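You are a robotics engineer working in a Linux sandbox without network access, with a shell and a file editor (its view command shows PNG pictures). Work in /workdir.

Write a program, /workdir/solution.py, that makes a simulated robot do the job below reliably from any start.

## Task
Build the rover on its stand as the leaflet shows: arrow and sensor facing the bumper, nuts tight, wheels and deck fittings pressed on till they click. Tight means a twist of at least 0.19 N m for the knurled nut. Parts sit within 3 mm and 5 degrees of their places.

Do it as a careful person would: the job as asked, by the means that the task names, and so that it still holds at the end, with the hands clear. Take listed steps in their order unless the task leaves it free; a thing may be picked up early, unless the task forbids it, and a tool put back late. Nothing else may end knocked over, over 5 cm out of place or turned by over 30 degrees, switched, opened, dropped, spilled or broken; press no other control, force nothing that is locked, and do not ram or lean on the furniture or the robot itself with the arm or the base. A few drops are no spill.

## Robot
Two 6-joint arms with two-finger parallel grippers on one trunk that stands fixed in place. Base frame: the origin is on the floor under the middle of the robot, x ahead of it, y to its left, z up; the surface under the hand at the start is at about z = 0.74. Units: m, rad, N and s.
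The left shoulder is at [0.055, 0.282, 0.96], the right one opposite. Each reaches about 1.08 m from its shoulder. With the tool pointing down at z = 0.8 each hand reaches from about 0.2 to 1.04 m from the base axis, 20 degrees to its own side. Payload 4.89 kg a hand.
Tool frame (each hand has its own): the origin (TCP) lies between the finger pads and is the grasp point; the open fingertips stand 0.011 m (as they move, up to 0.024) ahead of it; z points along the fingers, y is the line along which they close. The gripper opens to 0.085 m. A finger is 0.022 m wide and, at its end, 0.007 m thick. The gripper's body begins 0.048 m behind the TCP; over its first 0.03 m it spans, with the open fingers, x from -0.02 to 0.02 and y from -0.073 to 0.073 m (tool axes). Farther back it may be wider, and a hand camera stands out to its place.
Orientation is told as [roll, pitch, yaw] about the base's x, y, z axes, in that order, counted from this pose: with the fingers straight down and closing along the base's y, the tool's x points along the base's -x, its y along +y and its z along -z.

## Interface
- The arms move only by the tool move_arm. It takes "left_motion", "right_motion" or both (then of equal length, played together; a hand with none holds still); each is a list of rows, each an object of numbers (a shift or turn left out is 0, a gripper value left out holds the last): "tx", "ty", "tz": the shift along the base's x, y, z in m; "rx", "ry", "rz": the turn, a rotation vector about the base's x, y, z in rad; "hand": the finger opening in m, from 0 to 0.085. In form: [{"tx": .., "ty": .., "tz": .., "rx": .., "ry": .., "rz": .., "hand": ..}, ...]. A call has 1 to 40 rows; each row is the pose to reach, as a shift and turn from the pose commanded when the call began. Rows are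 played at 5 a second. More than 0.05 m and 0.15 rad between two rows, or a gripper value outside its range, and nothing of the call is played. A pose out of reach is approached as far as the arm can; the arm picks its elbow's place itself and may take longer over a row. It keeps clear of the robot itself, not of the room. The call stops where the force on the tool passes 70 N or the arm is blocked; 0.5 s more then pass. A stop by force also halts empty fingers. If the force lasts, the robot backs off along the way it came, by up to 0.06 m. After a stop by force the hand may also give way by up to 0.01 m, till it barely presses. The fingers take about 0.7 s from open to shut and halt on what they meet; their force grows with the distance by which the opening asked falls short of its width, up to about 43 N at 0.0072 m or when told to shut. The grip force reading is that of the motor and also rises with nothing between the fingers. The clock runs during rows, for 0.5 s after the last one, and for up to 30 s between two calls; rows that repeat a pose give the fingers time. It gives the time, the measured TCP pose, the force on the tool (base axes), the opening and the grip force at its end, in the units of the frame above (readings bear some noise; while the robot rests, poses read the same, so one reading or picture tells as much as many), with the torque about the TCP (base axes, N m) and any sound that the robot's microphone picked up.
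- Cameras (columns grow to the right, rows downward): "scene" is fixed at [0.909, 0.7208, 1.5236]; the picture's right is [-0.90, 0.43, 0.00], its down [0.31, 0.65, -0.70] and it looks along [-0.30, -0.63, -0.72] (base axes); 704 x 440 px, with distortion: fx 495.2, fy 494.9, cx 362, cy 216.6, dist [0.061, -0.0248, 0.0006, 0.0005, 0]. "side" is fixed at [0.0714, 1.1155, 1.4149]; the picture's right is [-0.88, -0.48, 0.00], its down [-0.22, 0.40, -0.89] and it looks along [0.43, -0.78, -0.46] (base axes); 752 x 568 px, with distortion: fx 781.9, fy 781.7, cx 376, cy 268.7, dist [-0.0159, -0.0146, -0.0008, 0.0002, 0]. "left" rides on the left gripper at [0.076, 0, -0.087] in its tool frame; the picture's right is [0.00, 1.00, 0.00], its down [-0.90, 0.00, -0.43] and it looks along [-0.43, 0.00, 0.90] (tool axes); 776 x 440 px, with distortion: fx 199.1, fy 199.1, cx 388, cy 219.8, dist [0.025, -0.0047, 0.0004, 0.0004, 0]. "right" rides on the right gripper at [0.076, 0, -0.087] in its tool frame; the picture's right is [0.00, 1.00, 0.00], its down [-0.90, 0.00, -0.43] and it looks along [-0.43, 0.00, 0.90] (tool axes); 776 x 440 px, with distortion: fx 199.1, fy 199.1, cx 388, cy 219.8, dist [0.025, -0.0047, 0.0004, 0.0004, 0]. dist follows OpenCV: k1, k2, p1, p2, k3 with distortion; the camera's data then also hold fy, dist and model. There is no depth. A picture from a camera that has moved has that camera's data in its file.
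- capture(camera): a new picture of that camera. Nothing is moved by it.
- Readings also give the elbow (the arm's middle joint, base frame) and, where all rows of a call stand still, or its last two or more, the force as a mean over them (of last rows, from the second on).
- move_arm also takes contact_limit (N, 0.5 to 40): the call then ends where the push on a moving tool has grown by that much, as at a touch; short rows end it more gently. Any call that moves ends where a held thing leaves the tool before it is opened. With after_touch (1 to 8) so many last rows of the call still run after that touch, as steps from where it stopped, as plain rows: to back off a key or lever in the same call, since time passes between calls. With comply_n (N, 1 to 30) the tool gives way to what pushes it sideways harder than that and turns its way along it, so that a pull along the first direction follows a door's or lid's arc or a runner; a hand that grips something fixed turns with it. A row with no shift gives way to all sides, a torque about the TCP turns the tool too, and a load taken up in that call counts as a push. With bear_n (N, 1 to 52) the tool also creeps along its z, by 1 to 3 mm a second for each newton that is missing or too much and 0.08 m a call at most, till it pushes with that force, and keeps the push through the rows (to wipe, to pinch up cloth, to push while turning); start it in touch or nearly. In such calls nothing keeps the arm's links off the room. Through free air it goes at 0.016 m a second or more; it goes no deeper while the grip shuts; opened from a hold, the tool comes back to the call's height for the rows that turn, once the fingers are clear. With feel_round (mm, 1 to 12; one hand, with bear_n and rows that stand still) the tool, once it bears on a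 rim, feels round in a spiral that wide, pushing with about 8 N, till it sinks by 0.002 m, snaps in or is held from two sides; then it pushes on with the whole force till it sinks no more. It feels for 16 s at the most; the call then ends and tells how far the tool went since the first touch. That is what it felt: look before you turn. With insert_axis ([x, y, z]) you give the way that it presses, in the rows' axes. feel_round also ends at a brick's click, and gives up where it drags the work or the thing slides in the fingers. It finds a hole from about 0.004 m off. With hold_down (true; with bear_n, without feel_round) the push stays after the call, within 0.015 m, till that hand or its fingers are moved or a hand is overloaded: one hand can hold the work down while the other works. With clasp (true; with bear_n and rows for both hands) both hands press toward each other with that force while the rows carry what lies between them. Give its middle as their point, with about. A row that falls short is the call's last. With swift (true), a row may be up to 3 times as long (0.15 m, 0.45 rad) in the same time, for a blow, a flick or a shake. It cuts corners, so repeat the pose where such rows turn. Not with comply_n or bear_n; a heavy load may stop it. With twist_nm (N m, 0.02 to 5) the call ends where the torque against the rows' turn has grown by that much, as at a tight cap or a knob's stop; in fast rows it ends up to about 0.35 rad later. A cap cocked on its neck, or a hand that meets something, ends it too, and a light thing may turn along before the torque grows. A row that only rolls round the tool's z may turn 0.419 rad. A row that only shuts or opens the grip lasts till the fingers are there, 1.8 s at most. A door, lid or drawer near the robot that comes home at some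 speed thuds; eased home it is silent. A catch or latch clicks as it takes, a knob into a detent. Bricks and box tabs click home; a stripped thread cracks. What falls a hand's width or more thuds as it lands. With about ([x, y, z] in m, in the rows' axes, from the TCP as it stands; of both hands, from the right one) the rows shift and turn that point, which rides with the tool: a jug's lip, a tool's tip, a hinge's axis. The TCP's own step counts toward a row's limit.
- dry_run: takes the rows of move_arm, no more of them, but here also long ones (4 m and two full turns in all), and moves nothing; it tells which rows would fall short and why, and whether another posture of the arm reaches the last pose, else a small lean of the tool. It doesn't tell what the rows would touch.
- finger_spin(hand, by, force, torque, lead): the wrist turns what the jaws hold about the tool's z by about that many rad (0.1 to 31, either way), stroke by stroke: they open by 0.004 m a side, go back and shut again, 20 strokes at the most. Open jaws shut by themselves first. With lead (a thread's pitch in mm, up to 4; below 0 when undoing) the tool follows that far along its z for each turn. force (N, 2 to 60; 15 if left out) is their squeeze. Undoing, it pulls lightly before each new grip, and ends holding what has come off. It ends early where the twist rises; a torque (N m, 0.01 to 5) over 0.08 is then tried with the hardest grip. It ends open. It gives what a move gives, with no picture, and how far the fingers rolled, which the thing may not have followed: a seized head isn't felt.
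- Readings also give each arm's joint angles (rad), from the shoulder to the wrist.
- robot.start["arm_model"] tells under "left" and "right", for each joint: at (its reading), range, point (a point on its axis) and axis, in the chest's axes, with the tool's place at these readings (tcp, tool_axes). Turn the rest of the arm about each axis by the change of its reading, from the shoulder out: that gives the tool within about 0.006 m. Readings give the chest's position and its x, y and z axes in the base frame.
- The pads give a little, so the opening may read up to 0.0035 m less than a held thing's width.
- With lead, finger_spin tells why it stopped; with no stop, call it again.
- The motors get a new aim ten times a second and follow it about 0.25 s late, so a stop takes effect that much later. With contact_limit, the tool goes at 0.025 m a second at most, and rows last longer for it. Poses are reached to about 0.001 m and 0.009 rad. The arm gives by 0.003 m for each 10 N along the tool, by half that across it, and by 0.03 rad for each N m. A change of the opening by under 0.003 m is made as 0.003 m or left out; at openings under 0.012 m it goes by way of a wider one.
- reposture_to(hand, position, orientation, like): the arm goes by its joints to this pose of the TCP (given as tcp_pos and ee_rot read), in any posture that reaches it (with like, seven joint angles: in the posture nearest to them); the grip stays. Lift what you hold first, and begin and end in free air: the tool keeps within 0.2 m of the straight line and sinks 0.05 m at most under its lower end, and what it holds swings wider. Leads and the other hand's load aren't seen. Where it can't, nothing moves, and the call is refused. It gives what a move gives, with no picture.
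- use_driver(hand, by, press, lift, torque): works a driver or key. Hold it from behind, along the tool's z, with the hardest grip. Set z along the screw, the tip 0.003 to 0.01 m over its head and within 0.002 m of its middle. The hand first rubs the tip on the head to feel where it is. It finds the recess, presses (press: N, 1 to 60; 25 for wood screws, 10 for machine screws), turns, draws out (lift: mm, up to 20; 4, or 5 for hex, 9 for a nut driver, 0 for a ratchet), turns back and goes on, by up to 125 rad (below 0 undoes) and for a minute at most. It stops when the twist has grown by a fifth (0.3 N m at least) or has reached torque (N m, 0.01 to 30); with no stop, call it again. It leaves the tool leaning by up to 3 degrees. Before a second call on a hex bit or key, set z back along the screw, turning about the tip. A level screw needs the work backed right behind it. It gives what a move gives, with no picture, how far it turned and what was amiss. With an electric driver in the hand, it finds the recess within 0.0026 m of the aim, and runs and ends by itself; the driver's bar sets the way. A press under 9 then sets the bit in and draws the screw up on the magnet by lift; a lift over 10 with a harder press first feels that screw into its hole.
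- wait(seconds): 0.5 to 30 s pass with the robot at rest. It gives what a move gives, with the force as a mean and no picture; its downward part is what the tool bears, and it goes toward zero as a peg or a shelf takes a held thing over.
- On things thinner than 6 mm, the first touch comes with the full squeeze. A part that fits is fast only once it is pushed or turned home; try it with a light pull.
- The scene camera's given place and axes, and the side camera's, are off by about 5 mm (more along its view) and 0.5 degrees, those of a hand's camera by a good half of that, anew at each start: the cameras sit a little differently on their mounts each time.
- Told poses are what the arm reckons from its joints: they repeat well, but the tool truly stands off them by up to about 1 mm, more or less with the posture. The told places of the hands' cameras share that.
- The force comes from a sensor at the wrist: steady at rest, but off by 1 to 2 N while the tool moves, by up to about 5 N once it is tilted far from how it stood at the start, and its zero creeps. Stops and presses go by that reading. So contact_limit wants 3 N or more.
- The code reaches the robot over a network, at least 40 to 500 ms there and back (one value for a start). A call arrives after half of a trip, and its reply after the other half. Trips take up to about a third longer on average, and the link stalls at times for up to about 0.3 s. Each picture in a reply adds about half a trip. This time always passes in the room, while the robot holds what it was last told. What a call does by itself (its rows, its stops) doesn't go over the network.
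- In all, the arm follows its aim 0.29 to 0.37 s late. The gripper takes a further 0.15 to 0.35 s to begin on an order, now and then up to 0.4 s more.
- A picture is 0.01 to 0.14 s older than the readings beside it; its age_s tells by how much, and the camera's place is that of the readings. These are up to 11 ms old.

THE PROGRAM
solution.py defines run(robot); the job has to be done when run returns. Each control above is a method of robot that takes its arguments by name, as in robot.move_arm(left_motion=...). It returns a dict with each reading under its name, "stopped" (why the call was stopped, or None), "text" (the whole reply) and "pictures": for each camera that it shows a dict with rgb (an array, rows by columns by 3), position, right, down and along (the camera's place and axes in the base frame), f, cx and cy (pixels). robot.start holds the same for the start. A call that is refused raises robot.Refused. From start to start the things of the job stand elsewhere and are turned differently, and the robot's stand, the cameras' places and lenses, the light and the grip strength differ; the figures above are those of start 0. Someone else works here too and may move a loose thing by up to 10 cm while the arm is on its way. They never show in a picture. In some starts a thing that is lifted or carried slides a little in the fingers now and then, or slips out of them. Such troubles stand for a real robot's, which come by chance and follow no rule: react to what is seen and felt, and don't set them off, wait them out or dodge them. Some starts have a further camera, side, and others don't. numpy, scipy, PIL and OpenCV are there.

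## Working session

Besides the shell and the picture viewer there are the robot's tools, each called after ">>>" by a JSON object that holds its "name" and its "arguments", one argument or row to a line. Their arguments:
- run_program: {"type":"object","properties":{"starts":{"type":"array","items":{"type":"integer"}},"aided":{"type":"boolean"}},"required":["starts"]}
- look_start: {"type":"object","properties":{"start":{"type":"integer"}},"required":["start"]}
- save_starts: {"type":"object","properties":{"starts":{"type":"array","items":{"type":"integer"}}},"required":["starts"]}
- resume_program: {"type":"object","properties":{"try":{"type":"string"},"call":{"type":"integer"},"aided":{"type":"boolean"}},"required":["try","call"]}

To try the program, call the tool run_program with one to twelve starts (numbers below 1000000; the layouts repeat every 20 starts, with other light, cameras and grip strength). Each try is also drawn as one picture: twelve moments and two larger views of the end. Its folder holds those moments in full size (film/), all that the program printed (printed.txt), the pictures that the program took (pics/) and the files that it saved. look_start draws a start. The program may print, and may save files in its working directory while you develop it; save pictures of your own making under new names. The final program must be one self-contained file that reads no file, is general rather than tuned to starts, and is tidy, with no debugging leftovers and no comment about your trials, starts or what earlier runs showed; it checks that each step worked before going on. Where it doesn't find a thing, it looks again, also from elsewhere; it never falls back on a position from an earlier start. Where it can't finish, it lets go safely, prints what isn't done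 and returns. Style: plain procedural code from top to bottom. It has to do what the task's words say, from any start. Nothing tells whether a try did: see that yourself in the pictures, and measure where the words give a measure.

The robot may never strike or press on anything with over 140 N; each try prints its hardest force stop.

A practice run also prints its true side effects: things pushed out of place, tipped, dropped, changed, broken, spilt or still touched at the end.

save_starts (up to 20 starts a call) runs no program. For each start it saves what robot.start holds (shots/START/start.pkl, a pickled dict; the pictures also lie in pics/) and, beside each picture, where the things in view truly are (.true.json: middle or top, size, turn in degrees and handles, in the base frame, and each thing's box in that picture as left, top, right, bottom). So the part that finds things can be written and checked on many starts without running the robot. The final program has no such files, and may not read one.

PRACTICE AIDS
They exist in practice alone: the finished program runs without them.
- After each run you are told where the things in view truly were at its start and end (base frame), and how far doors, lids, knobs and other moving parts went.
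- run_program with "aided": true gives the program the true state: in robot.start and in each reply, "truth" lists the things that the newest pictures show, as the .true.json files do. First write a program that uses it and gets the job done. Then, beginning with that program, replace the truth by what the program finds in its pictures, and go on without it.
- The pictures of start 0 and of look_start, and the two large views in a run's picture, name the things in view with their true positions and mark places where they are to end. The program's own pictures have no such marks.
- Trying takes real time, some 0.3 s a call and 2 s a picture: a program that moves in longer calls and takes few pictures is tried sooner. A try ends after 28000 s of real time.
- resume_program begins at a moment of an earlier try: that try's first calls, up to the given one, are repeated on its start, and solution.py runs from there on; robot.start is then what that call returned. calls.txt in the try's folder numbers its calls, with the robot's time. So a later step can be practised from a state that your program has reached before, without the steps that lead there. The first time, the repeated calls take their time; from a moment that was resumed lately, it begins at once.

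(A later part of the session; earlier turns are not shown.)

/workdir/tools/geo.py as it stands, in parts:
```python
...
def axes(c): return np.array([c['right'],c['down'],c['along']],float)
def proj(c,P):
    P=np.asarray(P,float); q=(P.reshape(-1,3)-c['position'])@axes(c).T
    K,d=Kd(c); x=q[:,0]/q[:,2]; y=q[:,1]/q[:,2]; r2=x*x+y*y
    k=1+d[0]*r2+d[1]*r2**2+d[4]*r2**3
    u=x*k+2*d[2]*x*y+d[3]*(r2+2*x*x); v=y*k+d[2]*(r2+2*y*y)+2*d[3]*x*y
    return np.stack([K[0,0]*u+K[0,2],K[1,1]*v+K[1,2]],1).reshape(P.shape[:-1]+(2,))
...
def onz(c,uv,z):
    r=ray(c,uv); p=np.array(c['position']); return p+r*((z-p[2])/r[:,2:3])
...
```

```bash
cd /workdir; ls runs/004_start6 | head; python3 -c "
import pickle,numpy as np
from scipy.spatial.transform import Rotation as Rot
np.set_printoptions(suppress=True,linewidth=200)
L=pickle.load(open('runs/004_start6/log.pkl','rb'))
R0=np.diag([-1.,1,-1])
for h in ('left','right'):
  o=[];w=[]
  for tag,hh,r,p in L:
    if hh!=h: continue
    R=Rot.from_euler('xyz',r[h+'_ee_rot']).as_matrix()@R0
    C=np.array([p['right'],p['down'],p['along']]).T
    o.append(R.T@(p['position']-r[h+'_tcp_pos'])*1000); w.append(Rot.from_matrix(R.T@C).as_rotvec()*1000)
  print(h,np.mean(o,0).round(2),np.std(o,0).round(2),np.mean(w,0).round(1),np.std(w,0).round(2))
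  print(np.round(o[:3],2))
print([ (i,t[0]) for i,t in enumerate(L)])
print(L[3][2]['text'])
"
```

```text
calls.txt
film
film.png
log.pkl
pics
printed.txt
solution.py
left [ 76.73  -0.2  -86.85] [0.32 0.45 0.3 ] [-349.9 -348.5 1542.8] [1.1  1.34 0.67]
[[ 76.07  -0.4  -86.45]
 [ 76.35  -0.73 -86.87]
 [ 77.07  -0.28 -86.95]]
right [ 76.82  -0.7  -85.49] [0.74 0.33 0.37] [-350.1 -348.9 1542.6] [1.01 1.11 0.68]
[[ 75.68   0.04 -85.3 ]
 [ 76.2   -0.96 -85.3 ]
 [ 77.39  -0.55 -85.43]]
[(0, 'deck'), (1, 'deck'), (2, 'deck'), (3, 'deck'), (4, 'deck'), (5, 'deck'), (6, 'deck'), (7, 'deck'), (8, 'deck'), (9, 'deck'), (10, 'fingers'), (11, 'fingers'), (12, 'fingers'), (13, 'fingers'), (14, 'fingers'), (15, 'chassis'), (16, 'chassis'), (17, 'chassis'), (18, 'chassis'), (19, 'chassis'), (20, 'chassis'), (21, 'chassis'), (22, 'chassis'), (23, 'chassis'), (24, 'chassis'), (25, 'chassis'), (26, 'chassis'), (27, 'motor'), (28, 'motor'), (29, 'motor'), (30, 'motor'), (31, 'motor'), (32, 'motor'), (33, 'wheel'), (34, 'wheel'), (35, 'wheel'), (36, 'wheel'), (37, 'wheel'), (38, 'wheel'), (39, 'battery'), (40, 'battery'), (41, 'battery'), (42, 'battery'), (43, 'battery'), (44, 'battery'), (45, 'tray'), (46, 'tray'), (47, 'tray'), (48, 'sensor'), (49, 'sensor'), (50, 'sensor'), (51, 'sensor'), (52, 'sensor'), (53, 'sensor'), (54, 'controller board'), (55, 'controller board'), (56, 'controller board'), (57, 'controller board'), (58, 'signal beacon'), (59, 'signal beacon'), (60, 'signal beacon'), (61, 'signal beacon'), (62, 'knurled nut'), (63, 'knurled nut'), (64, 'knurled nut'), (65, 'knurled nut'), (66, 'knurled nut'), (67, 'knurled nut'), (68, 'knurled nut'), (69, 'knurled nut')]
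t: 17.8
left_tcp_pos: [0.7958, 0.398, 0.8355]
left_ee_rot: [0.0, -0.003, 0.801]
left_force: [0.0, -0.3, 0.8]
left_wrist_torque: [0.06, 0.01, 0.01]
left_opening: 0.0852
left_grip_force: 0.2
left_joint angles: [-0.152, 0.735, 0.0, 1.365, 2.101, 1.573, 0.649]
left_elbow: [0.343, 0.456, 1.2749]
right_tcp_pos: [0.4998, -0.4501, 1.0499]
right_ee_rot: [0.0, 0.0, 0.0]
right_force: [0.2, -0.6, 0.0]
right_wrist_torque: [0.09, 0.04, -0.01]
right_opening: 0.0852
right_grip_force: 0.1
right_joint angles: [-0.377, -0.147, 0.0, 1.944, 1.799, 1.571, -0.377]
right_elbow: [0.0049, -0.391, 1.38]
left joints allow a turn about the tool's z of: [3.665, -2.269]
chest position: [0.0001, -0.0001, 0.96]
chest axes: [[1.0, 0.0, 0.0], [0.0, 1.0, 0.0], [0.0, 0.0, 1.0]]
```

```bash
cd /workdir; cat > tools/ba.py <<'E'
import sys,pickle; sys.path.insert(0,'/workdir/tools')
from geo import *
from scipy.optimize import least_squares
from scipy.sparse import lil_matrix
np.set_printoptions(suppress=True,linewidth=200,precision=3)
def tracks(cams):
    sift=cv2.SIFT_create(contrastThreshold=0.01,enable_precise_upscale=True)
    F=[]
    for c in cams:
        g=cv2.cvtColor(c['rgb'],cv2.COLOR_RGB2GRAY)
        # top view at table height
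        p=np.array(c['position']); o=onz(c,[(388,150)],0.75)[0]; res=0.0006
        a,b=np.meshgrid(np.arange(800)*res-0.24,np.arange(800)*res-0.24)
        P=np.stack([o[0]+a,o[1]-b,np.full_like(a,0.75)],-1); m=proj(c,P).astype(np.float32)
        ok=((P-p)@c['along']>0.05)&(m[...,0]>5)&(m[...,0]<770)&(m[...,1]>5)&(m[...,1]<250)&(np.linalg.norm(P-p,axis=-1)<0.3)
        im=cv2.remap(g,m[...,0],m[...,1],cv2.INTER_CUBIC)
        k=cv2.goodFeaturesToTrack(cv2.GaussianBlur(im,(0,0),1),400,0.005,8,mask=cv2.erode(ok.astype(np.uint8),np.ones((21,21))),blockSize=7)
        F.append((im,m,ok,o,k))
    return F
E
python3 -c "
import pickle,numpy as np,cv2
L=pickle.load(open('runs/004_start6/log.pkl','rb'))
def crop(i,s=2,box=(0,260,238,538)): return cv2.resize(np.clip(L[i][3]['rgb'][box[0]:box[1],box[2]:box[3]]*1.2,0,255).astype(np.uint8)[::-1,::-1,::-1],None,fx=s,fy=s,interpolation=cv2.INTER_CUBIC)
ims=[crop(i) for i in (19,21,26,28,29,34)]
cv2.imwrite('tmp/a.png',np.vstack([np.hstack(ims[i*3:i*3+3]) for i in range(2)]))
ims=[crop(i,3,(30,200,288,488)) for i in (48,49,52,55,57,59,63,67,68)]
cv2.imwrite('tmp/b.png',np.vstack([np.hstack(ims[i*3:i*3+3]) for i in range(3)]))
"
```

```text
(no output)
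```

View /workdir/tmp/a.png

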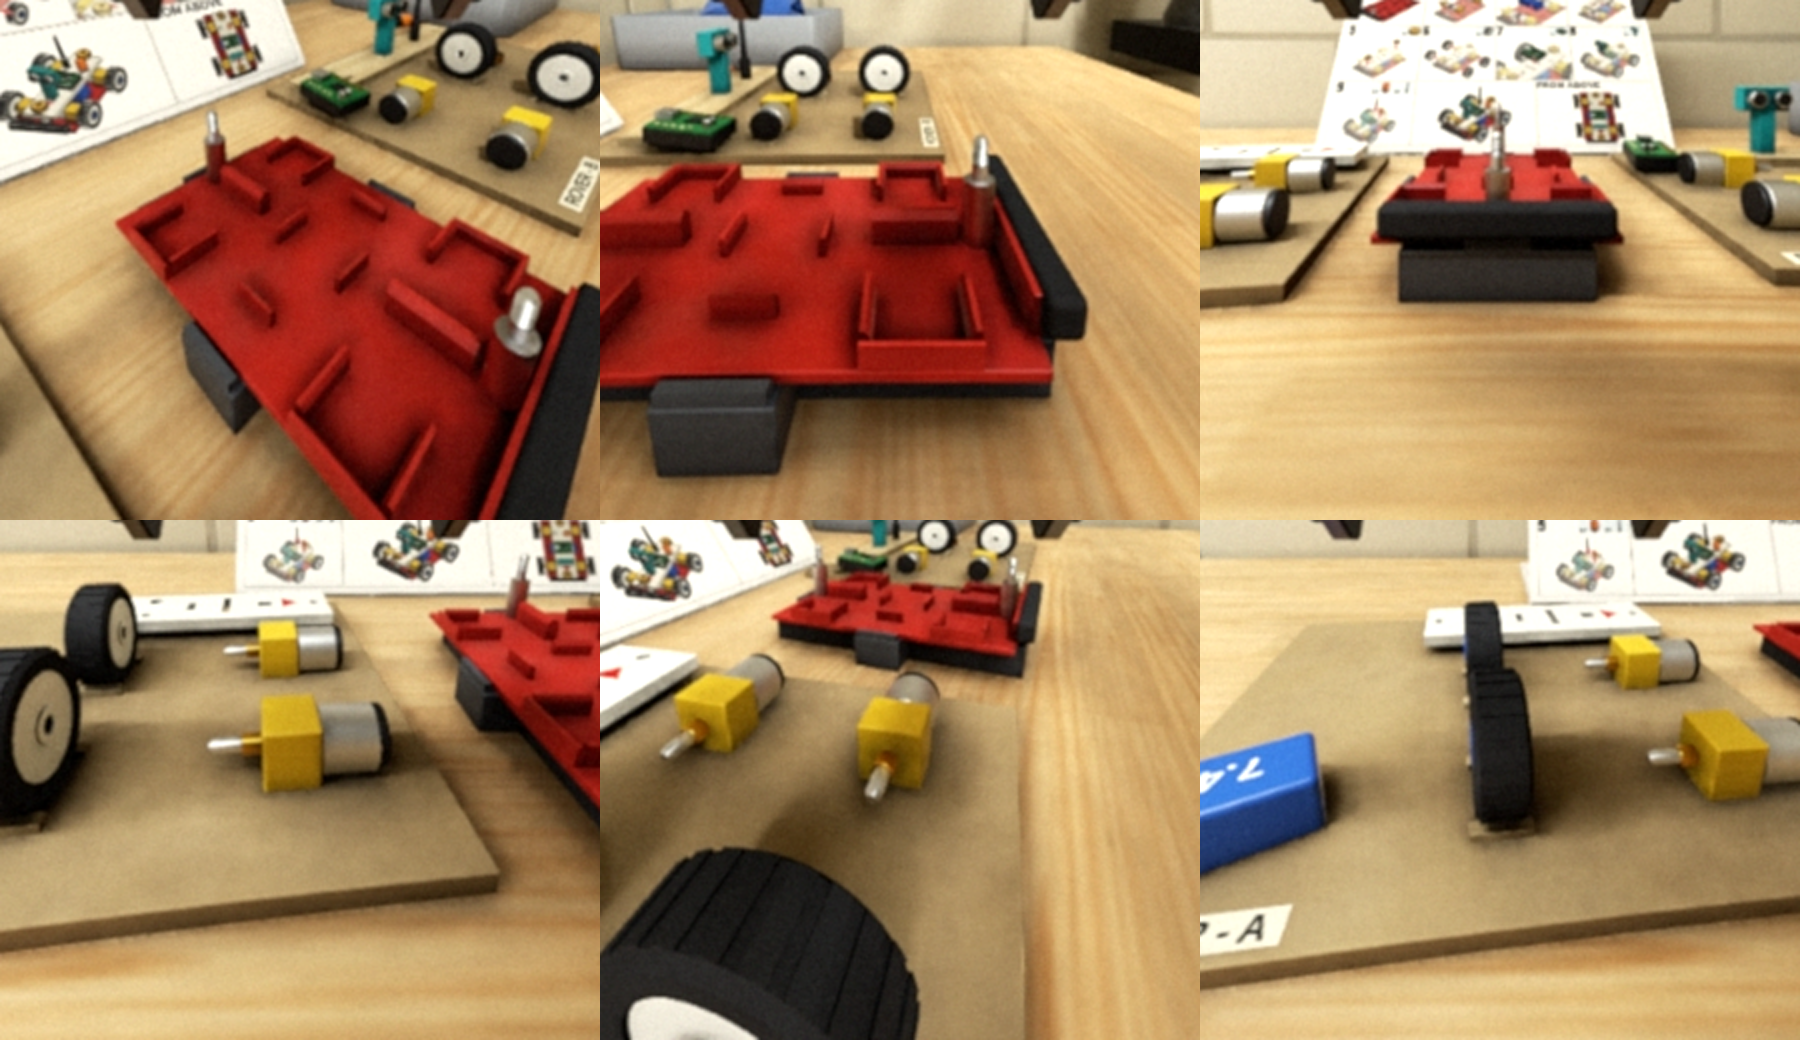

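View /workdir/tmp/b.png

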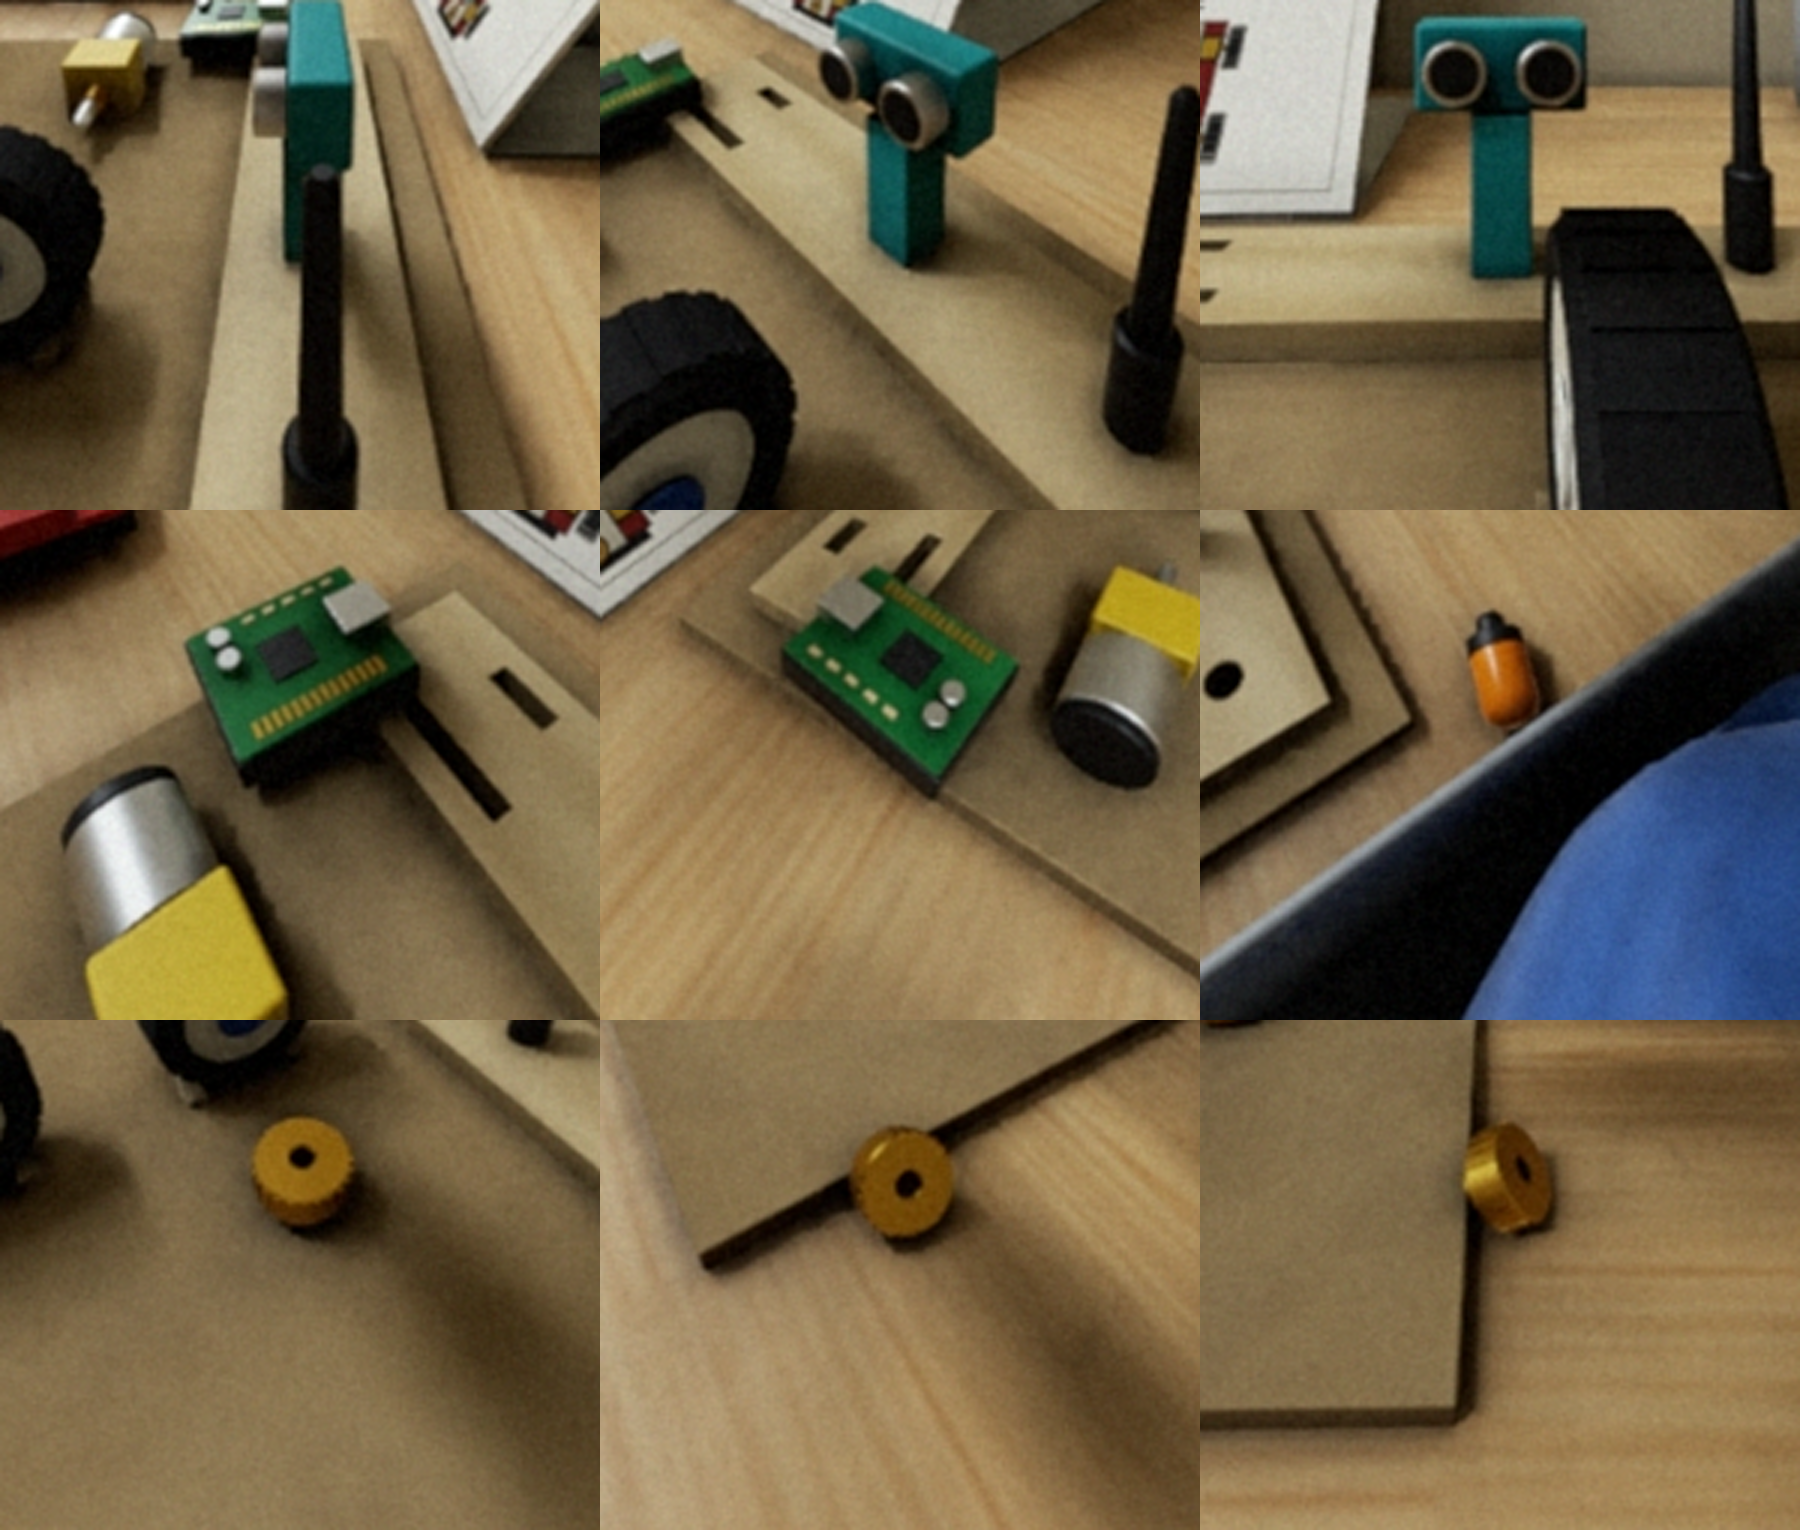

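```bash
cd /workdir; mkdir -p src; cat > src/a_head.py <<'E'
import cv2
import numpy as np
from scipy.spatial.transform import Rotation

MM = 0.001
X, Y, Z = np.eye(3)


# ---------------------------------------------------------------- poses (4 x 4 matrices)

def pose(at=(0, 0, 0), turn=(0, 0, 0)):
    """Pose from a place and either a rotation vector or a rotation matrix."""
    out = np.eye(4)
    out[:3, :3] = turn if np.ndim(turn) == 2 else Rotation.from_rotvec(turn).as_matrix()
    out[:3, 3] = at
    return out


def inverse(frame):
    return pose(-frame[:3, :3].T @ frame[:3, 3], frame[:3, :3].T)


def apply(frame, points):
    return np.asarray(points) @ frame[:3, :3].T + frame[:3, 3]


def shifted(frame, by):
    return pose(frame[:3, 3] + by, frame[:3, :3])


def nudged(frame, step):
    """The frame shifted by step[:3] and turned about its own origin by step[3:], in base axes."""
    return pose(frame[:3, 3] + step[:3], Rotation.from_rotvec(step[3:]).as_matrix() @ frame[:3, :3])


def step_between(start, end):
    turn = Rotation.from_matrix(end[:3, :3] @ start[:3, :3].T).as_rotvec()
    return np.r_[end[:3, 3] - start[:3, 3], turn]


def length(vector):
    return float(np.linalg.norm(vector))


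def unit(vectors):
    return vectors / np.maximum(np.linalg.norm(vectors, axis=-1, keepdims=True), 1e-12)


def angle(a, b):
    return float(np.arccos(np.clip(unit(a) @ unit(b), -1, 1)))


E
cat > tools/fit0.py <<'E'
"""offline model measuring"""
import sys,pickle; sys.path.insert(0,'/workdir/tools')
exec(open('/workdir/src/a_head.py').read())
import geo
np.set_printoptions(suppress=True,linewidth=200,precision=2)
def solid(colour, low, high, smooth=False):
    n=len(low); mid=(low.mean(0)+high.mean(0))/2
    nx=np.roll(np.arange(n),-1)
    side=unit(np.cross(low[nx]-low,high-low)); side*=np.sign(((low-mid)*side).sum(1))[:,None]
    cap=unit(np.cross(low[1]-low[0],low[2]-low[1])); cap*=np.sign((high[0]-mid)@cap)
    normals=np.vstack([side,-cap,cap]); offs=(normals*np.vstack([low,low[0],high[0]])).sum(1)
    i=np.arange(n)
    return dict(colour=colour,normals=normals,offsets=offs,a=np.vstack([low,high,low[nx]]),b=np.vstack([low[nx],high[nx],high[nx]]),
       faces=np.c_[np.r_[i,i,i],np.r_[np.full(n,n),np.full(n,n+1),nx]],smooth=np.r_[np.zeros(2*n,bool),np.full(n,smooth)])
def box(c,x,y,z):
    x,y,z=[(-v,v) if np.isscalar(v) else v for v in (x,y,z)]
    ring=lambda h:np.array([[x[0],y[0],h],[x[1],y[0],h],[x[1],y[1],h],[x[0],y[1],h]])*MM
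    return solid(c,ring(z[0]),ring(z[1]))
def rod(c,r,span,at=(0,0),axis=2,n=32):
    r=(r,r) if np.isscalar(r) else r; t=np.arange(n)*2*np.pi/n
    ring=lambda r,h:np.roll(np.c_[at[0]+r*np.cos(t),at[1]+r*np.sin(t),np.full(n,h)],axis-2,1)*MM
    return solid(c,ring(r[0],span[0]),ring(r[1],span[1]),True)
def plate(c,pts,z):
    return solid(c,np.c_[pts,np.full(len(pts),z[0])]*MM,np.c_[pts,np.full(len(pts),z[1])]*MM)
def model(solids,counts=None,gap=1.5*MM):
    first=np.cumsum([0]+[len(s['offsets']) for s in solids])
    cat=lambda k:np.concatenate([s[k] for s in solids])
    a,b=cat('a'),cat('b'); faces=np.vstack([s['faces']+f for s,f in zip(solids,first)])
    own=np.concatenate([np.full(len(s['a']),i) for i,s in enumerate(solids)])
    if counts is None: counts=np.maximum(1,np.round(np.linalg.norm(b-a,axis=1)/gap)).astype(int)
    e=np.repeat(np.arange(len(a)),counts); t=np.concatenate([(np.arange(k)+.5)/k for k in counts])
    return dict(normals=cat('normals'),offsets=cat('offsets'),first=first[:-1],pts=a[e]+(b-a)[e]*t[:,None],dirs=unit(b-a)[e],faces=faces[e],smooth=cat('smooth')[e],own=own[e],counts=counts,colours=np.array([s['colour'] for s in solids]))
def cast(m,o,D):
    den=D@m['normals'].T; den[np.abs(den)<1e-12]=1e-12; t=(m['offsets']-m['normals']@o)/den
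    en=np.maximum.reduceat(np.where(den<0,t,-9),m['first'],1); ex=np.minimum.reduceat(np.where(den>0,t,9),m['first'],1)
    en[(en>ex)|(ex<0)]=np.inf
    return en.min(1),en.argmin(1)
def mkview(p,h,r=None):
    v=dict(p); v['hand']=h; R=Rotation.from_matrix(np.array([p['right'],p['down'],p['along']]).T).as_matrix()
    v['told']=pose(p['position'],R); v['img']=cv2.GaussianBlur(p['rgb'].astype(np.float32),(0,0),0.6); v['r']=r; v['adj']=np.eye(4)
    if r: v['tool']=pose(r[h+'_tcp_pos'],Rotation.from_euler('xyz',r[h+'_ee_rot']).as_matrix()@np.diag([-1.,1,-1]))
    return v
def pix(v,q):
    d=v['dist']; x=q[...,0]/q[...,2]; y=q[...,1]/q[...,2]; r2=np.minimum(x*x+y*y,6); k=1+d[0]*r2+d[1]*r2**2
    return np.stack([v['f']*(x*k+2*d[2]*x*y+d[3]*(r2+2*x*x))+v['cx'],v['fy']*(y*k+d[2]*(r2+2*y*y)+2*d[3]*x*y)+v['cy']],-1)
def visible(m,T,v,C,ymax=250,dmax=0.26):
    o=apply(inverse(T),C[:3,3]); fr=(m['normals']@o>m['offsets'])[m['faces']]
    i=np.nonzero(np.where(m['smooth'],fr[:,0]!=fr[:,1],fr.any(1)))[0]
    A=inverse(C)@T; q=apply(A,m['pts'][i]); u=pix(v,q)
    k=(q[:,2]>0.03)&(u[:,0]>8)&(u[:,0]<768)&(u[:,1]>8)&(u[:,1]<ymax)&(np.linalg.norm(q,axis=1)<dmax); i=i[k]
    D=m['pts'][i]-o; s=unit(np.cross(D,m['dirs'][i]))*0.25*MM
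    (t1,h1),(t2,h2)=cast(m,o,D+s),cast(m,o,D-s)
    ok=(((h1==m['own'][i])&np.isfinite(t1))|((h2==m['own'][i])&np.isfinite(t2)))&(np.minimum(t1,t2)>0.97)
    c1=np.where(np.isfinite(t1),m['colours'][h1],'bg'); c2=np.where(np.isfinite(t2),m['colours'][h2],'bg')
    return i[ok],(c1!=c2)[ok]
def search(m,T,v,C,i,R):
    A=inverse(C)@T; u=pix(v,apply(A,m['pts'][i])); t=unit(pix(v,apply(A,m['pts'][i]+m['dirs'][i]*1e-4))-u); n=np.c_[-t[:,1],t[:,0]]
    s=np.arange(-R-1,R+1.01,0.25); P=(u[:,None]+n[:,None]*s[None,:,None])
    pr=sum(cv2.remap(v['img'],*(P+t[:,None]*k).astype(np.float32).transpose(2,0,1),cv2.INTER_CUBIC) for k in (-.7,0,.7))/3
    g=np.linalg.norm(pr[:,6:]-pr[:,:-6],axis=2); s=s[3:-3]
    pk=(g[:,1:-1]>=g[:,2:])&(g[:,1:-1]>=g[:,:-2]); j=(g[:,1:-1]*pk*np.exp(-(s[1:-1]/R)**2)).argmax(1)+1; r=np.arange(len(i))
    a,b,c=g[r,j-1],g[r,j],g[r,j+1]; off=s[j]+0.25*np.clip(0.5*(a-c)/(a-2*b+c-1e-9),-1,1)
    return u+n*off[:,None],n,np.where(pk[r,j-1],np.clip((b-10)/25,0,1),0)
def solve(objs,views,corr,freecam=False,freeview=0,Rs=(4,3,2,2,1.5,1.5),shade=1.0,verbose=True):
    """objs: dict(build,par,free,T,views,dof)"""
    for R in Rs:
        idx={}; N=0
        def slot(k,n):
            nonlocal N
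            if k not in idx: idx[k]=np.arange(N,N+n); N+=n
            return idx[k]
        blocks=[]; stats=[]
        for oi,o in enumerate(objs):
            m=model(o['build'](o['par'])); ms=[model(o['build']({**o['par'],k:o['par'][k]+0.05}),m['counts']) for k in o['free']]
            for vi in o['views']:
                v=views[vi]; C=v['told']@corr[v['hand']]@v['adj']; T=o['T']
                i,col=visible(m,T,v,C,dmax=o.get('dmax',0.26))
                if len(i)<5: continue
                tg,n,w=search(m,T,v,C,i,R); w=w*np.where(col,1,shade)
                f=lambda C,T,m:((pix(v,apply(inverse(C)@T,m['pts'][i]))-tg)*n).sum(1)
                r=f(C,T,m); w=w/(1+(r/(R/3))**2)**2
                E=np.eye(6)*1e-5; cols=[slot(('o',oi),6)]; J=[(f(C,nudged(T,e),m)-r)/1e-5 for e in E]
                Jc=[(f(C@pose(e[:3],e[3:]),T,m)-r)/1e-5 for e in E]
                if freecam: cols.append(slot(v['hand'],6)); J+=Jc
                if freeview: cols.append(slot(('v',vi),6)); J+=Jc
                if ms: cols.append(slot(('p',id(o['par'])),len(ms))); J+=[(f(C,T,mm)-r)/0.05 for mm in ms]
                blocks.append((np.concatenate(cols),np.array(J).T,r,w)); stats.append((r,w))
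        H=np.zeros((N,N)); g=np.zeros(N)
        for c,J,r,w in blocks: H[np.ix_(c,c)]+=J.T@(J*w[:,None]); g[c]-=J.T@(r*w)
        for k,c in idx.items():
            if k[0]=='v':
                p=1/np.r_[[freeview*MM]*3,[freeview*0.002]*3]**2; H[c,c]+=p; g[c]-=p*step_between(np.eye(4),views[k[1]]['adj'])
            elif k[0]=='p': H[c,c]+=0.5
            elif k[0]=='o': H[c,c]+=np.where(objs[k[1]].get('dof',np.ones(6)),np.r_[1e4,1e4,1e4,10,10,10],1e14)
            else: H[c,c]+=np.r_[1e4,1e4,1e4,10,10,10]
        x=np.linalg.solve(H,g); done=set()
        for k,c in idx.items():
            if k[0]=='o': objs[k[1]]['T']=nudged(objs[k[1]]['T'],x[c])
            elif k[0]=='v': views[k[1]]['adj']=views[k[1]]['adj']@pose(x[c][:3],x[c][3:])
            elif k[0]=='p':
                o=[o for o in objs if id(o['par'])==k[1]][0]
                for name,d in zip(o['free'],x[c]): o['par'][name]+=d
            else: corr[k]=corr[k]@pose(x[c][:3],x[c][3:])
    r=np.concatenate([s[0] for s in stats]); w=np.concatenate([s[1] for s in stats])
    if verbose:
        print('n',len(r),'w',w.mean().round(2),'rms',np.sqrt((w*r*r).sum()/w.sum()).round(3),{h:step_between(np.eye(4),c)*1000 for h,c in corr.items()} if freecam else '')
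        for o in objs: print(o['build'].__name__,o['T'][:3,3]*1000,Rotation.from_matrix(o['T'][:3,:3]).as_euler('xyz',degrees=True),{k:round(float(o['par'][k]),1) for k in o['free']})
def overlay(o,v,corr,size=600):
    m=model(o['build'](o['par']),gap=0.7*MM); C=v['told']@corr[v['hand']]@v['adj']; i,col=visible(m,o['T'],v,C,440,1)
    u=pix(v,apply(inverse(C)@o['T'],m['pts'][i])); c=(u.min(0)+u.max(0))/2; s=size/(np.ptp(u,axis=0).max()+14)
    M=np.array([[s,0,size/2-s*c[0]],[0,s,size/2-s*c[1]]]); im=cv2.warpAffine(v['rgb'],M,(size,size),flags=cv2.INTER_CUBIC)
    im=(255*(im/255.)**0.75).astype(np.uint8)
    for p,k in zip((u-c)*s+size/2,col): cv2.circle(im,(int(p[0]*8),int(p[1]*8)),6,(0,255,0) if k else (0,255,255),-1,cv2.LINE_AA,3)
    return im[::-1,::-1]
def sheet(ims,n,f='/workdir/tmp/a.png'):
    ims=list(ims); ims+=[np.zeros_like(ims[0])]*(-len(ims)%n)
    cv2.imwrite(f,np.vstack([np.hstack(ims[i:i+n]) for i in range(0,len(ims),n)])[:,:,::-1])
def orthov(v,corr,T,w,h,res,u=(0,-1,0),d=(-1,0,0),o=(0,0,0),grid=10):
    a,b=np.meshgrid(np.arange(int(w/res))*res-w/2,np.arange(int(h/res))*res-h/2)
    P=(np.array(o)+a[...,None]*np.array(u)+b[...,None]*np.array(d))*MM
    m=pix(v,apply(inverse(v['told']@corr[v['hand']]@v['adj'])@T,P)).astype(np.float32)
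    im=cv2.remap(v['rgb'],m[...,0],m[...,1],cv2.INTER_CUBIC)
    if grid:
        k=(np.abs((a+grid/2)%grid-grid/2)<res*1.01)&(np.abs((b+grid/2)%grid-grid/2)<res*1.01); im[k]=(0,255,255)
        k=(np.abs(a)<res*3)&(np.abs(b)<res*3); im[k]=(255,0,255)
    return im
def load(f): return [mkview(p,h,r) for tag,h,r,p in pickle.load(open(f,'rb'))]
E
cat > tmp/m1.py <<'E'
exec(open('/workdir/tools/fit0.py').read())
V=load('runs/004_start6/log.pkl'); corr={'left':np.eye(4),'right':np.eye(4)}
def deck(p): return [box('white',p['l'],p['w'],(-8,0))]
o=dict(build=deck,par=dict(l=88,w=28),free=[],T=pose((.754,.355,.766),(0,0,np.radians(96))),views=range(10),dof=[1,1,1,0,0,1])
solve([o],V,corr,True,Rs=(8,8,6,4,3,2,2))
T=o['T']
ch=pose((.663,.14,.765))
sheet([orthov(V[2],corr,T,70,200,0.25),orthov(V[4],corr,T,70,200,0.25)],2,'tmp/b.png')
pickle.dump((corr,T),open('tmp/c1.pkl','wb'))
a=cv2.imread('tmp/b.png')[:,:,::-1]
sheet([np.hstack([a]+[orthov(V[i],corr,ch,120,200,0.25) for i in (15,24)])],1)
E
python3 tmp/m1.py
```

```text
n 3175 w 0.78 rms 0.221 {'left': array([-1.06, -0.25, -6.43, -5.9 ,  3.29, -2.06]), 'right': array([0., 0., 0., 0., 0., 0.])}
deck [753.53 355.21 765.96] [-0.    0.   96.38] {}
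```

View /workdir/tmp/a.png

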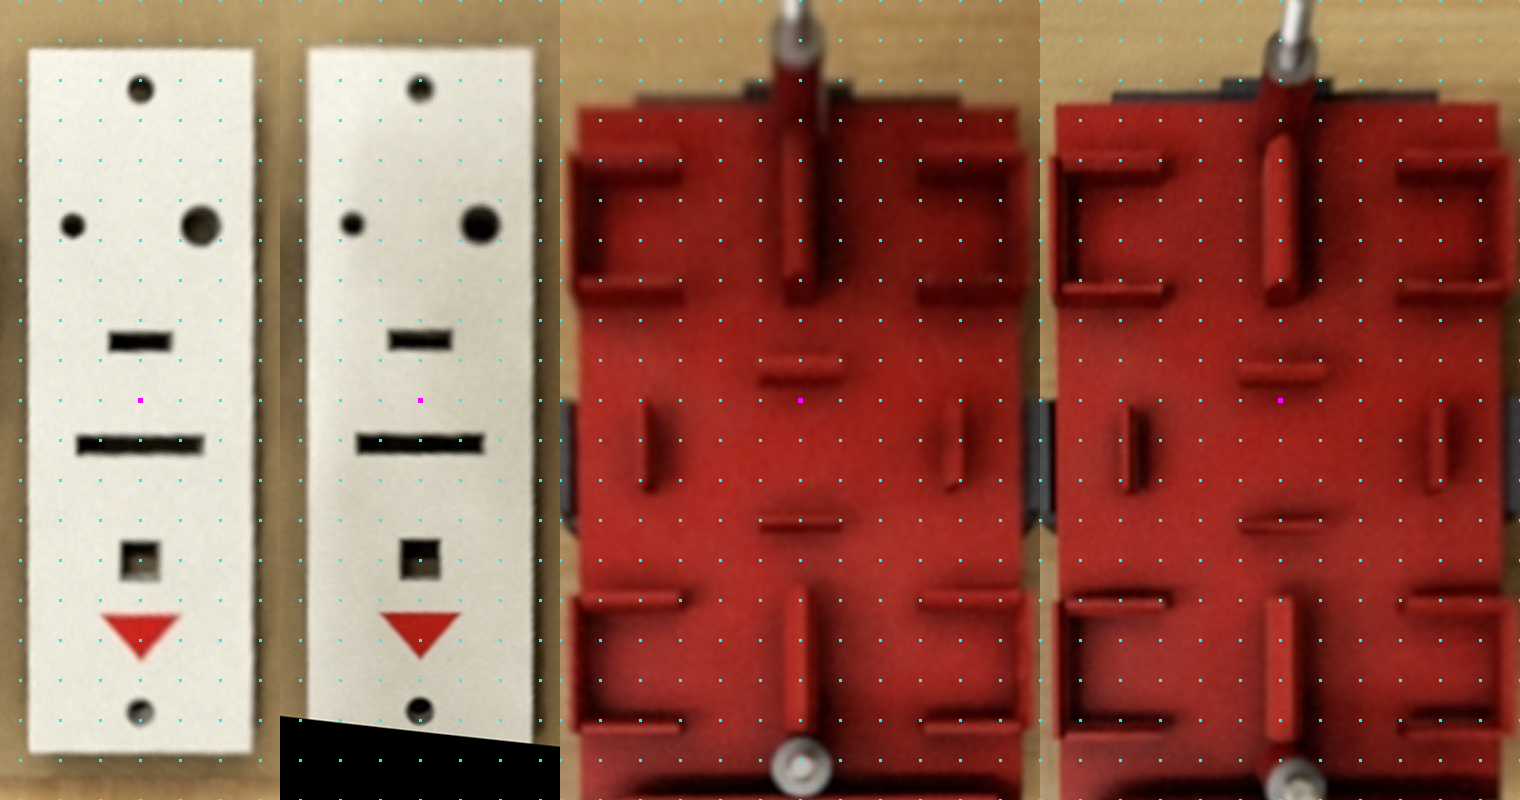

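```bash
cd /workdir; cat > tmp/m2.py <<'E'
exec(open('/workdir/tools/fit0.py').read())
V=load('runs/004_start6/log.pkl'); corr,T=pickle.load(open('tmp/c1.pkl','rb'))
def deck(p):
    z=(-0.5,0.03)
    return [box('white',p['l'],p['w'],(-p['t'],0)),rod('black',p['r1'],z,(p['px'],0)),rod('black',p['r1'],z,(-p['px'],0)),rod('black',p['ra'],z,(p['ax'],p['ay'])),rod('black',p['rb'],z,(p['bx'],p['by'])),
      box('black',(p['s1']-p['sw'],p['s1']+p['sw']),p['l1'],z),box('black',(p['s2']-p['sw'],p['s2']+p['sw']),p['l2'],z),box('black',(p['q']-p['qw'],p['q']+p['qw']),p['qw'],z),
      plate('red',[(p['a0'],-p['aw']),(p['a0'],p['aw']),(p['a1'],0)],z)]
par=dict(l=88,w=28,t=8,r1=3.4,px=78,ra=3.1,ax=43.7,ay=17,rb=5,bx=43.7,by=-15,s1=15,s2=-11,sw=2.4,l1=8,l2=16,q=-40,qw=5,a0=-53,a1=-65,aw=10)
o=dict(build=deck,par=par,free=list(par),T=T,views=range(15),dof=[1,1,1,0,0,1])
solve([o],V,corr,True,Rs=(3,2,2,1.5),shade=0.3)
def chassis(p):
    s=[box('red',(-p['l0'],p['l1']),p['w'],(-p['t'],0)),box('black',(-p['b0'],-p['b1']),p['bw'],(p['bz0'],p['bz1'])),box('red',(-p['b1'],-p['f1']),p['fw'],(0,p['fz']))]
    for a in (1,-1):
        x=a*p['mx']
        s+=[rod('steel',p['pr'],(0,p['pz']),(a*p['px'],0)),rod('steel',p['sr'],(p['pz'],p['sz']),(a*p['px'],0)),rod('steel',(p['sr'],p['tr']),(p['sz'],p['tz']),(a*p['px'],0))]
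        s+=[box('red',(x-p['cl'],x+p['cl']),p['cw'],(0,p['cz'])),box('red',sorted((a*p['bi'],a*p['bo'])),p['bl'],(0,p['bh'])),box('red',p['bl'],sorted((a*p['ei'],a*p['eo'])),(0,p['bh']))]
        s+=[box('black',p['tl'],sorted((a*p['ti'],a*p['to'])),(-25,p['th']))]
        for b in (1,-1):
            s+=[box('red',(x-p['ro'],x+p['ro']),sorted((b*p['oi'],b*p['oo'])),(0,p['rh']))]
            s+=[box('red',sorted((x+c*p['ri'],x+c*p['ro'])),sorted((b*p['r0'],b*p['oi'])),(0,p['rh'])) for c in (1,-1)]
    s+=[box('black',p['sl'],p['sw'],(-25,-p['t']))]
    return s
par=dict(l0=86,l1=86,w=55,t=4,b0=96,b1=88,bw=48,bz0=2,bz1=16,f1=85,fw=45,fz=12,mx=54,pr=6,pz=27,px=78,sr=3,sz=40,tr=1.5,tz=44,cl=15,cw=2.5,cz=9,bi=17,bo=19.5,bl=10,bh=6,ei=36,eo=38.5,tl=15,ti=56,to=61,th=0,ro=16.5,ri=14,oi=51,oo=53.5,rh=7,r0=28,sl=88,sw=40)
c=dict(build=chassis,par=par,free=[],T=pose((.651,.14,.765)),views=range(15,27),dof=[1,1,1,0,0,1])
solve([c],V,corr,Rs=(6,4,3),shade=0.2)
c['free']=list(par)
solve([c],V,corr,Rs=(4,4,3,3,2,2,1.5),shade=0.5)
solve([o,c],V,corr,True,0.3,Rs=(1.5,1.5),shade=0.5)
print(np.array([step_between(np.eye(4),v['adj'])*1000 for v in V[:27]]).std(0))
pickle.dump((corr,o['T'],c['T'],o['par'],c['par']),open('tmp/c2.pkl','wb'))
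sheet([overlay(c,V[i],corr,800) for i in (20,24)],2)
E
time python3 tmp/m2.py
```

```text
n 9844 w 0.65 rms 0.198 {'left': array([-0.48, -0.28, -6.75, -6.07, -1.32,  1.17]), 'right': array([0., 0., 0., 0., 0., 0.])}
deck [753.5  355.2  765.78] [-0.    0.   96.08] {'l': 88.2, 'w': 28.2, 't': 7.5, 'r1': 3.1, 'px': 78.0, 'ra': 2.8, 'ax': 44.0, 'ay': 17.0, 'rb': 4.8, 'bx': 44.0, 'by': -15.1, 's1': 15.0, 's2': -11.0, 'sw': 2.3, 'l1': 7.8, 'l2': 15.9, 'q': -40.0, 'qw': 5.0, 'a0': -53.4, 'a1': -64.6, 'aw': 9.9}
n 21966 w 0.16 rms 0.571 
chassis [650.27 140.14 765.57] [ 0.   -0.    0.01] {}
n 21889 w 0.22 rms 0.276 
chassis [649.52 140.04 765.02] [0.   0.   0.07] {'l0': 87.9, 'l1': 87.7, 'w': 55.3, 't': 2.9, 'b0': 98.7, 'b1': 87.6, 'bw': 48.9, 'bz0': 4.1, 'bz1': 15.2, 'f1': 85.5, 'fw': 44.6, 'fz': 12.1, 'mx': 53.5, 'pr': 6.0, 'pz': 26.9, 'px': 78.0, 'sr': 3.0, 'sz': 41.3, 'tr': 2.2, 'tz': 44.3, 'cl': 16.5, 'cw': 2.5, 'cz': 10.7, 'bi': 17.4, 'bo': 18.9, 'bl': 10.2, 'bh': 5.9, 'ei': 37.3, 'eo': 37.4, 'tl': 15.2, 'ti': 55.3, 'to': 61.2, 'th': 0.2, 'ro': 16.1, 'ri': 14.9, 'oi': 52.6, 'oo': 54.5, 'rh': 7.6, 'r0': 28.9, 'sl': 88.4, 'sw': 41.8}
n 31758 w 0.38 rms 0.219 {'left': array([-0.39, -0.5 , -6.96, -7.69, -1.91,  1.52]), 'right': array([0., 0., 0., 0., 0., 0.])}
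deck [753.52 355.19 765.87] [-0.    0.   96.04] {'l': 88.2, 'w': 28.2, 't': 7.5, 'r1': 3.1, 'px': 78.0, 'ra': 2.8, 'ax': 44.0, 'ay': 17.0, 'rb': 4.8, 'bx': 44.0, 'by': -15.1, 's1': 15.1, 's2': -11.0, 'sw': 2.3, 'l1': 7.9, 'l2': 15.9, 'q': -40.1, 'qw': 5.0, 'a0': -53.5, 'a1': -64.6, 'aw': 9.9}
chassis [649.46 140.03 765.11] [0.   0.   0.03] {'l0': 87.9, 'l1': 87.8, 'w': 55.4, 't': 2.9, 'b0': 98.7, 'b1': 87.6, 'bw': 49.0, 'bz0': 4.0, 'bz1': 15.2, 'f1': 85.4, 'fw': 44.7, 'fz': 11.8, 'mx': 53.5, 'pr': 6.0, 'pz': 26.9, 'px': 78.1, 'sr': 3.1, 'sz': 41.3, 'tr': 2.2, 'tz': 44.3, 'cl': 16.5, 'cw': 2.6, 'cz': 10.7, 'bi': 17.4, 'bo': 19.0, 'bl': 10.1, 'bh': 5.8, 'ei': 37.4, 'eo': 37.4, 'tl': 15.3, 'ti': 55.4, 'to': 61.2, 'th': 0.2, 'ro': 16.1, 'ri': 15.0, 'oi': 52.6, 'oo': 54.6, 'rh': 7.6, 'r0': 29.0, 'sl': 88.6, 'sw': 41.7}
[0.08 0.08 0.08 0.1  0.11 0.11]
real	0m12.032s
user	0m18.284s
sys	0m1.130s
```

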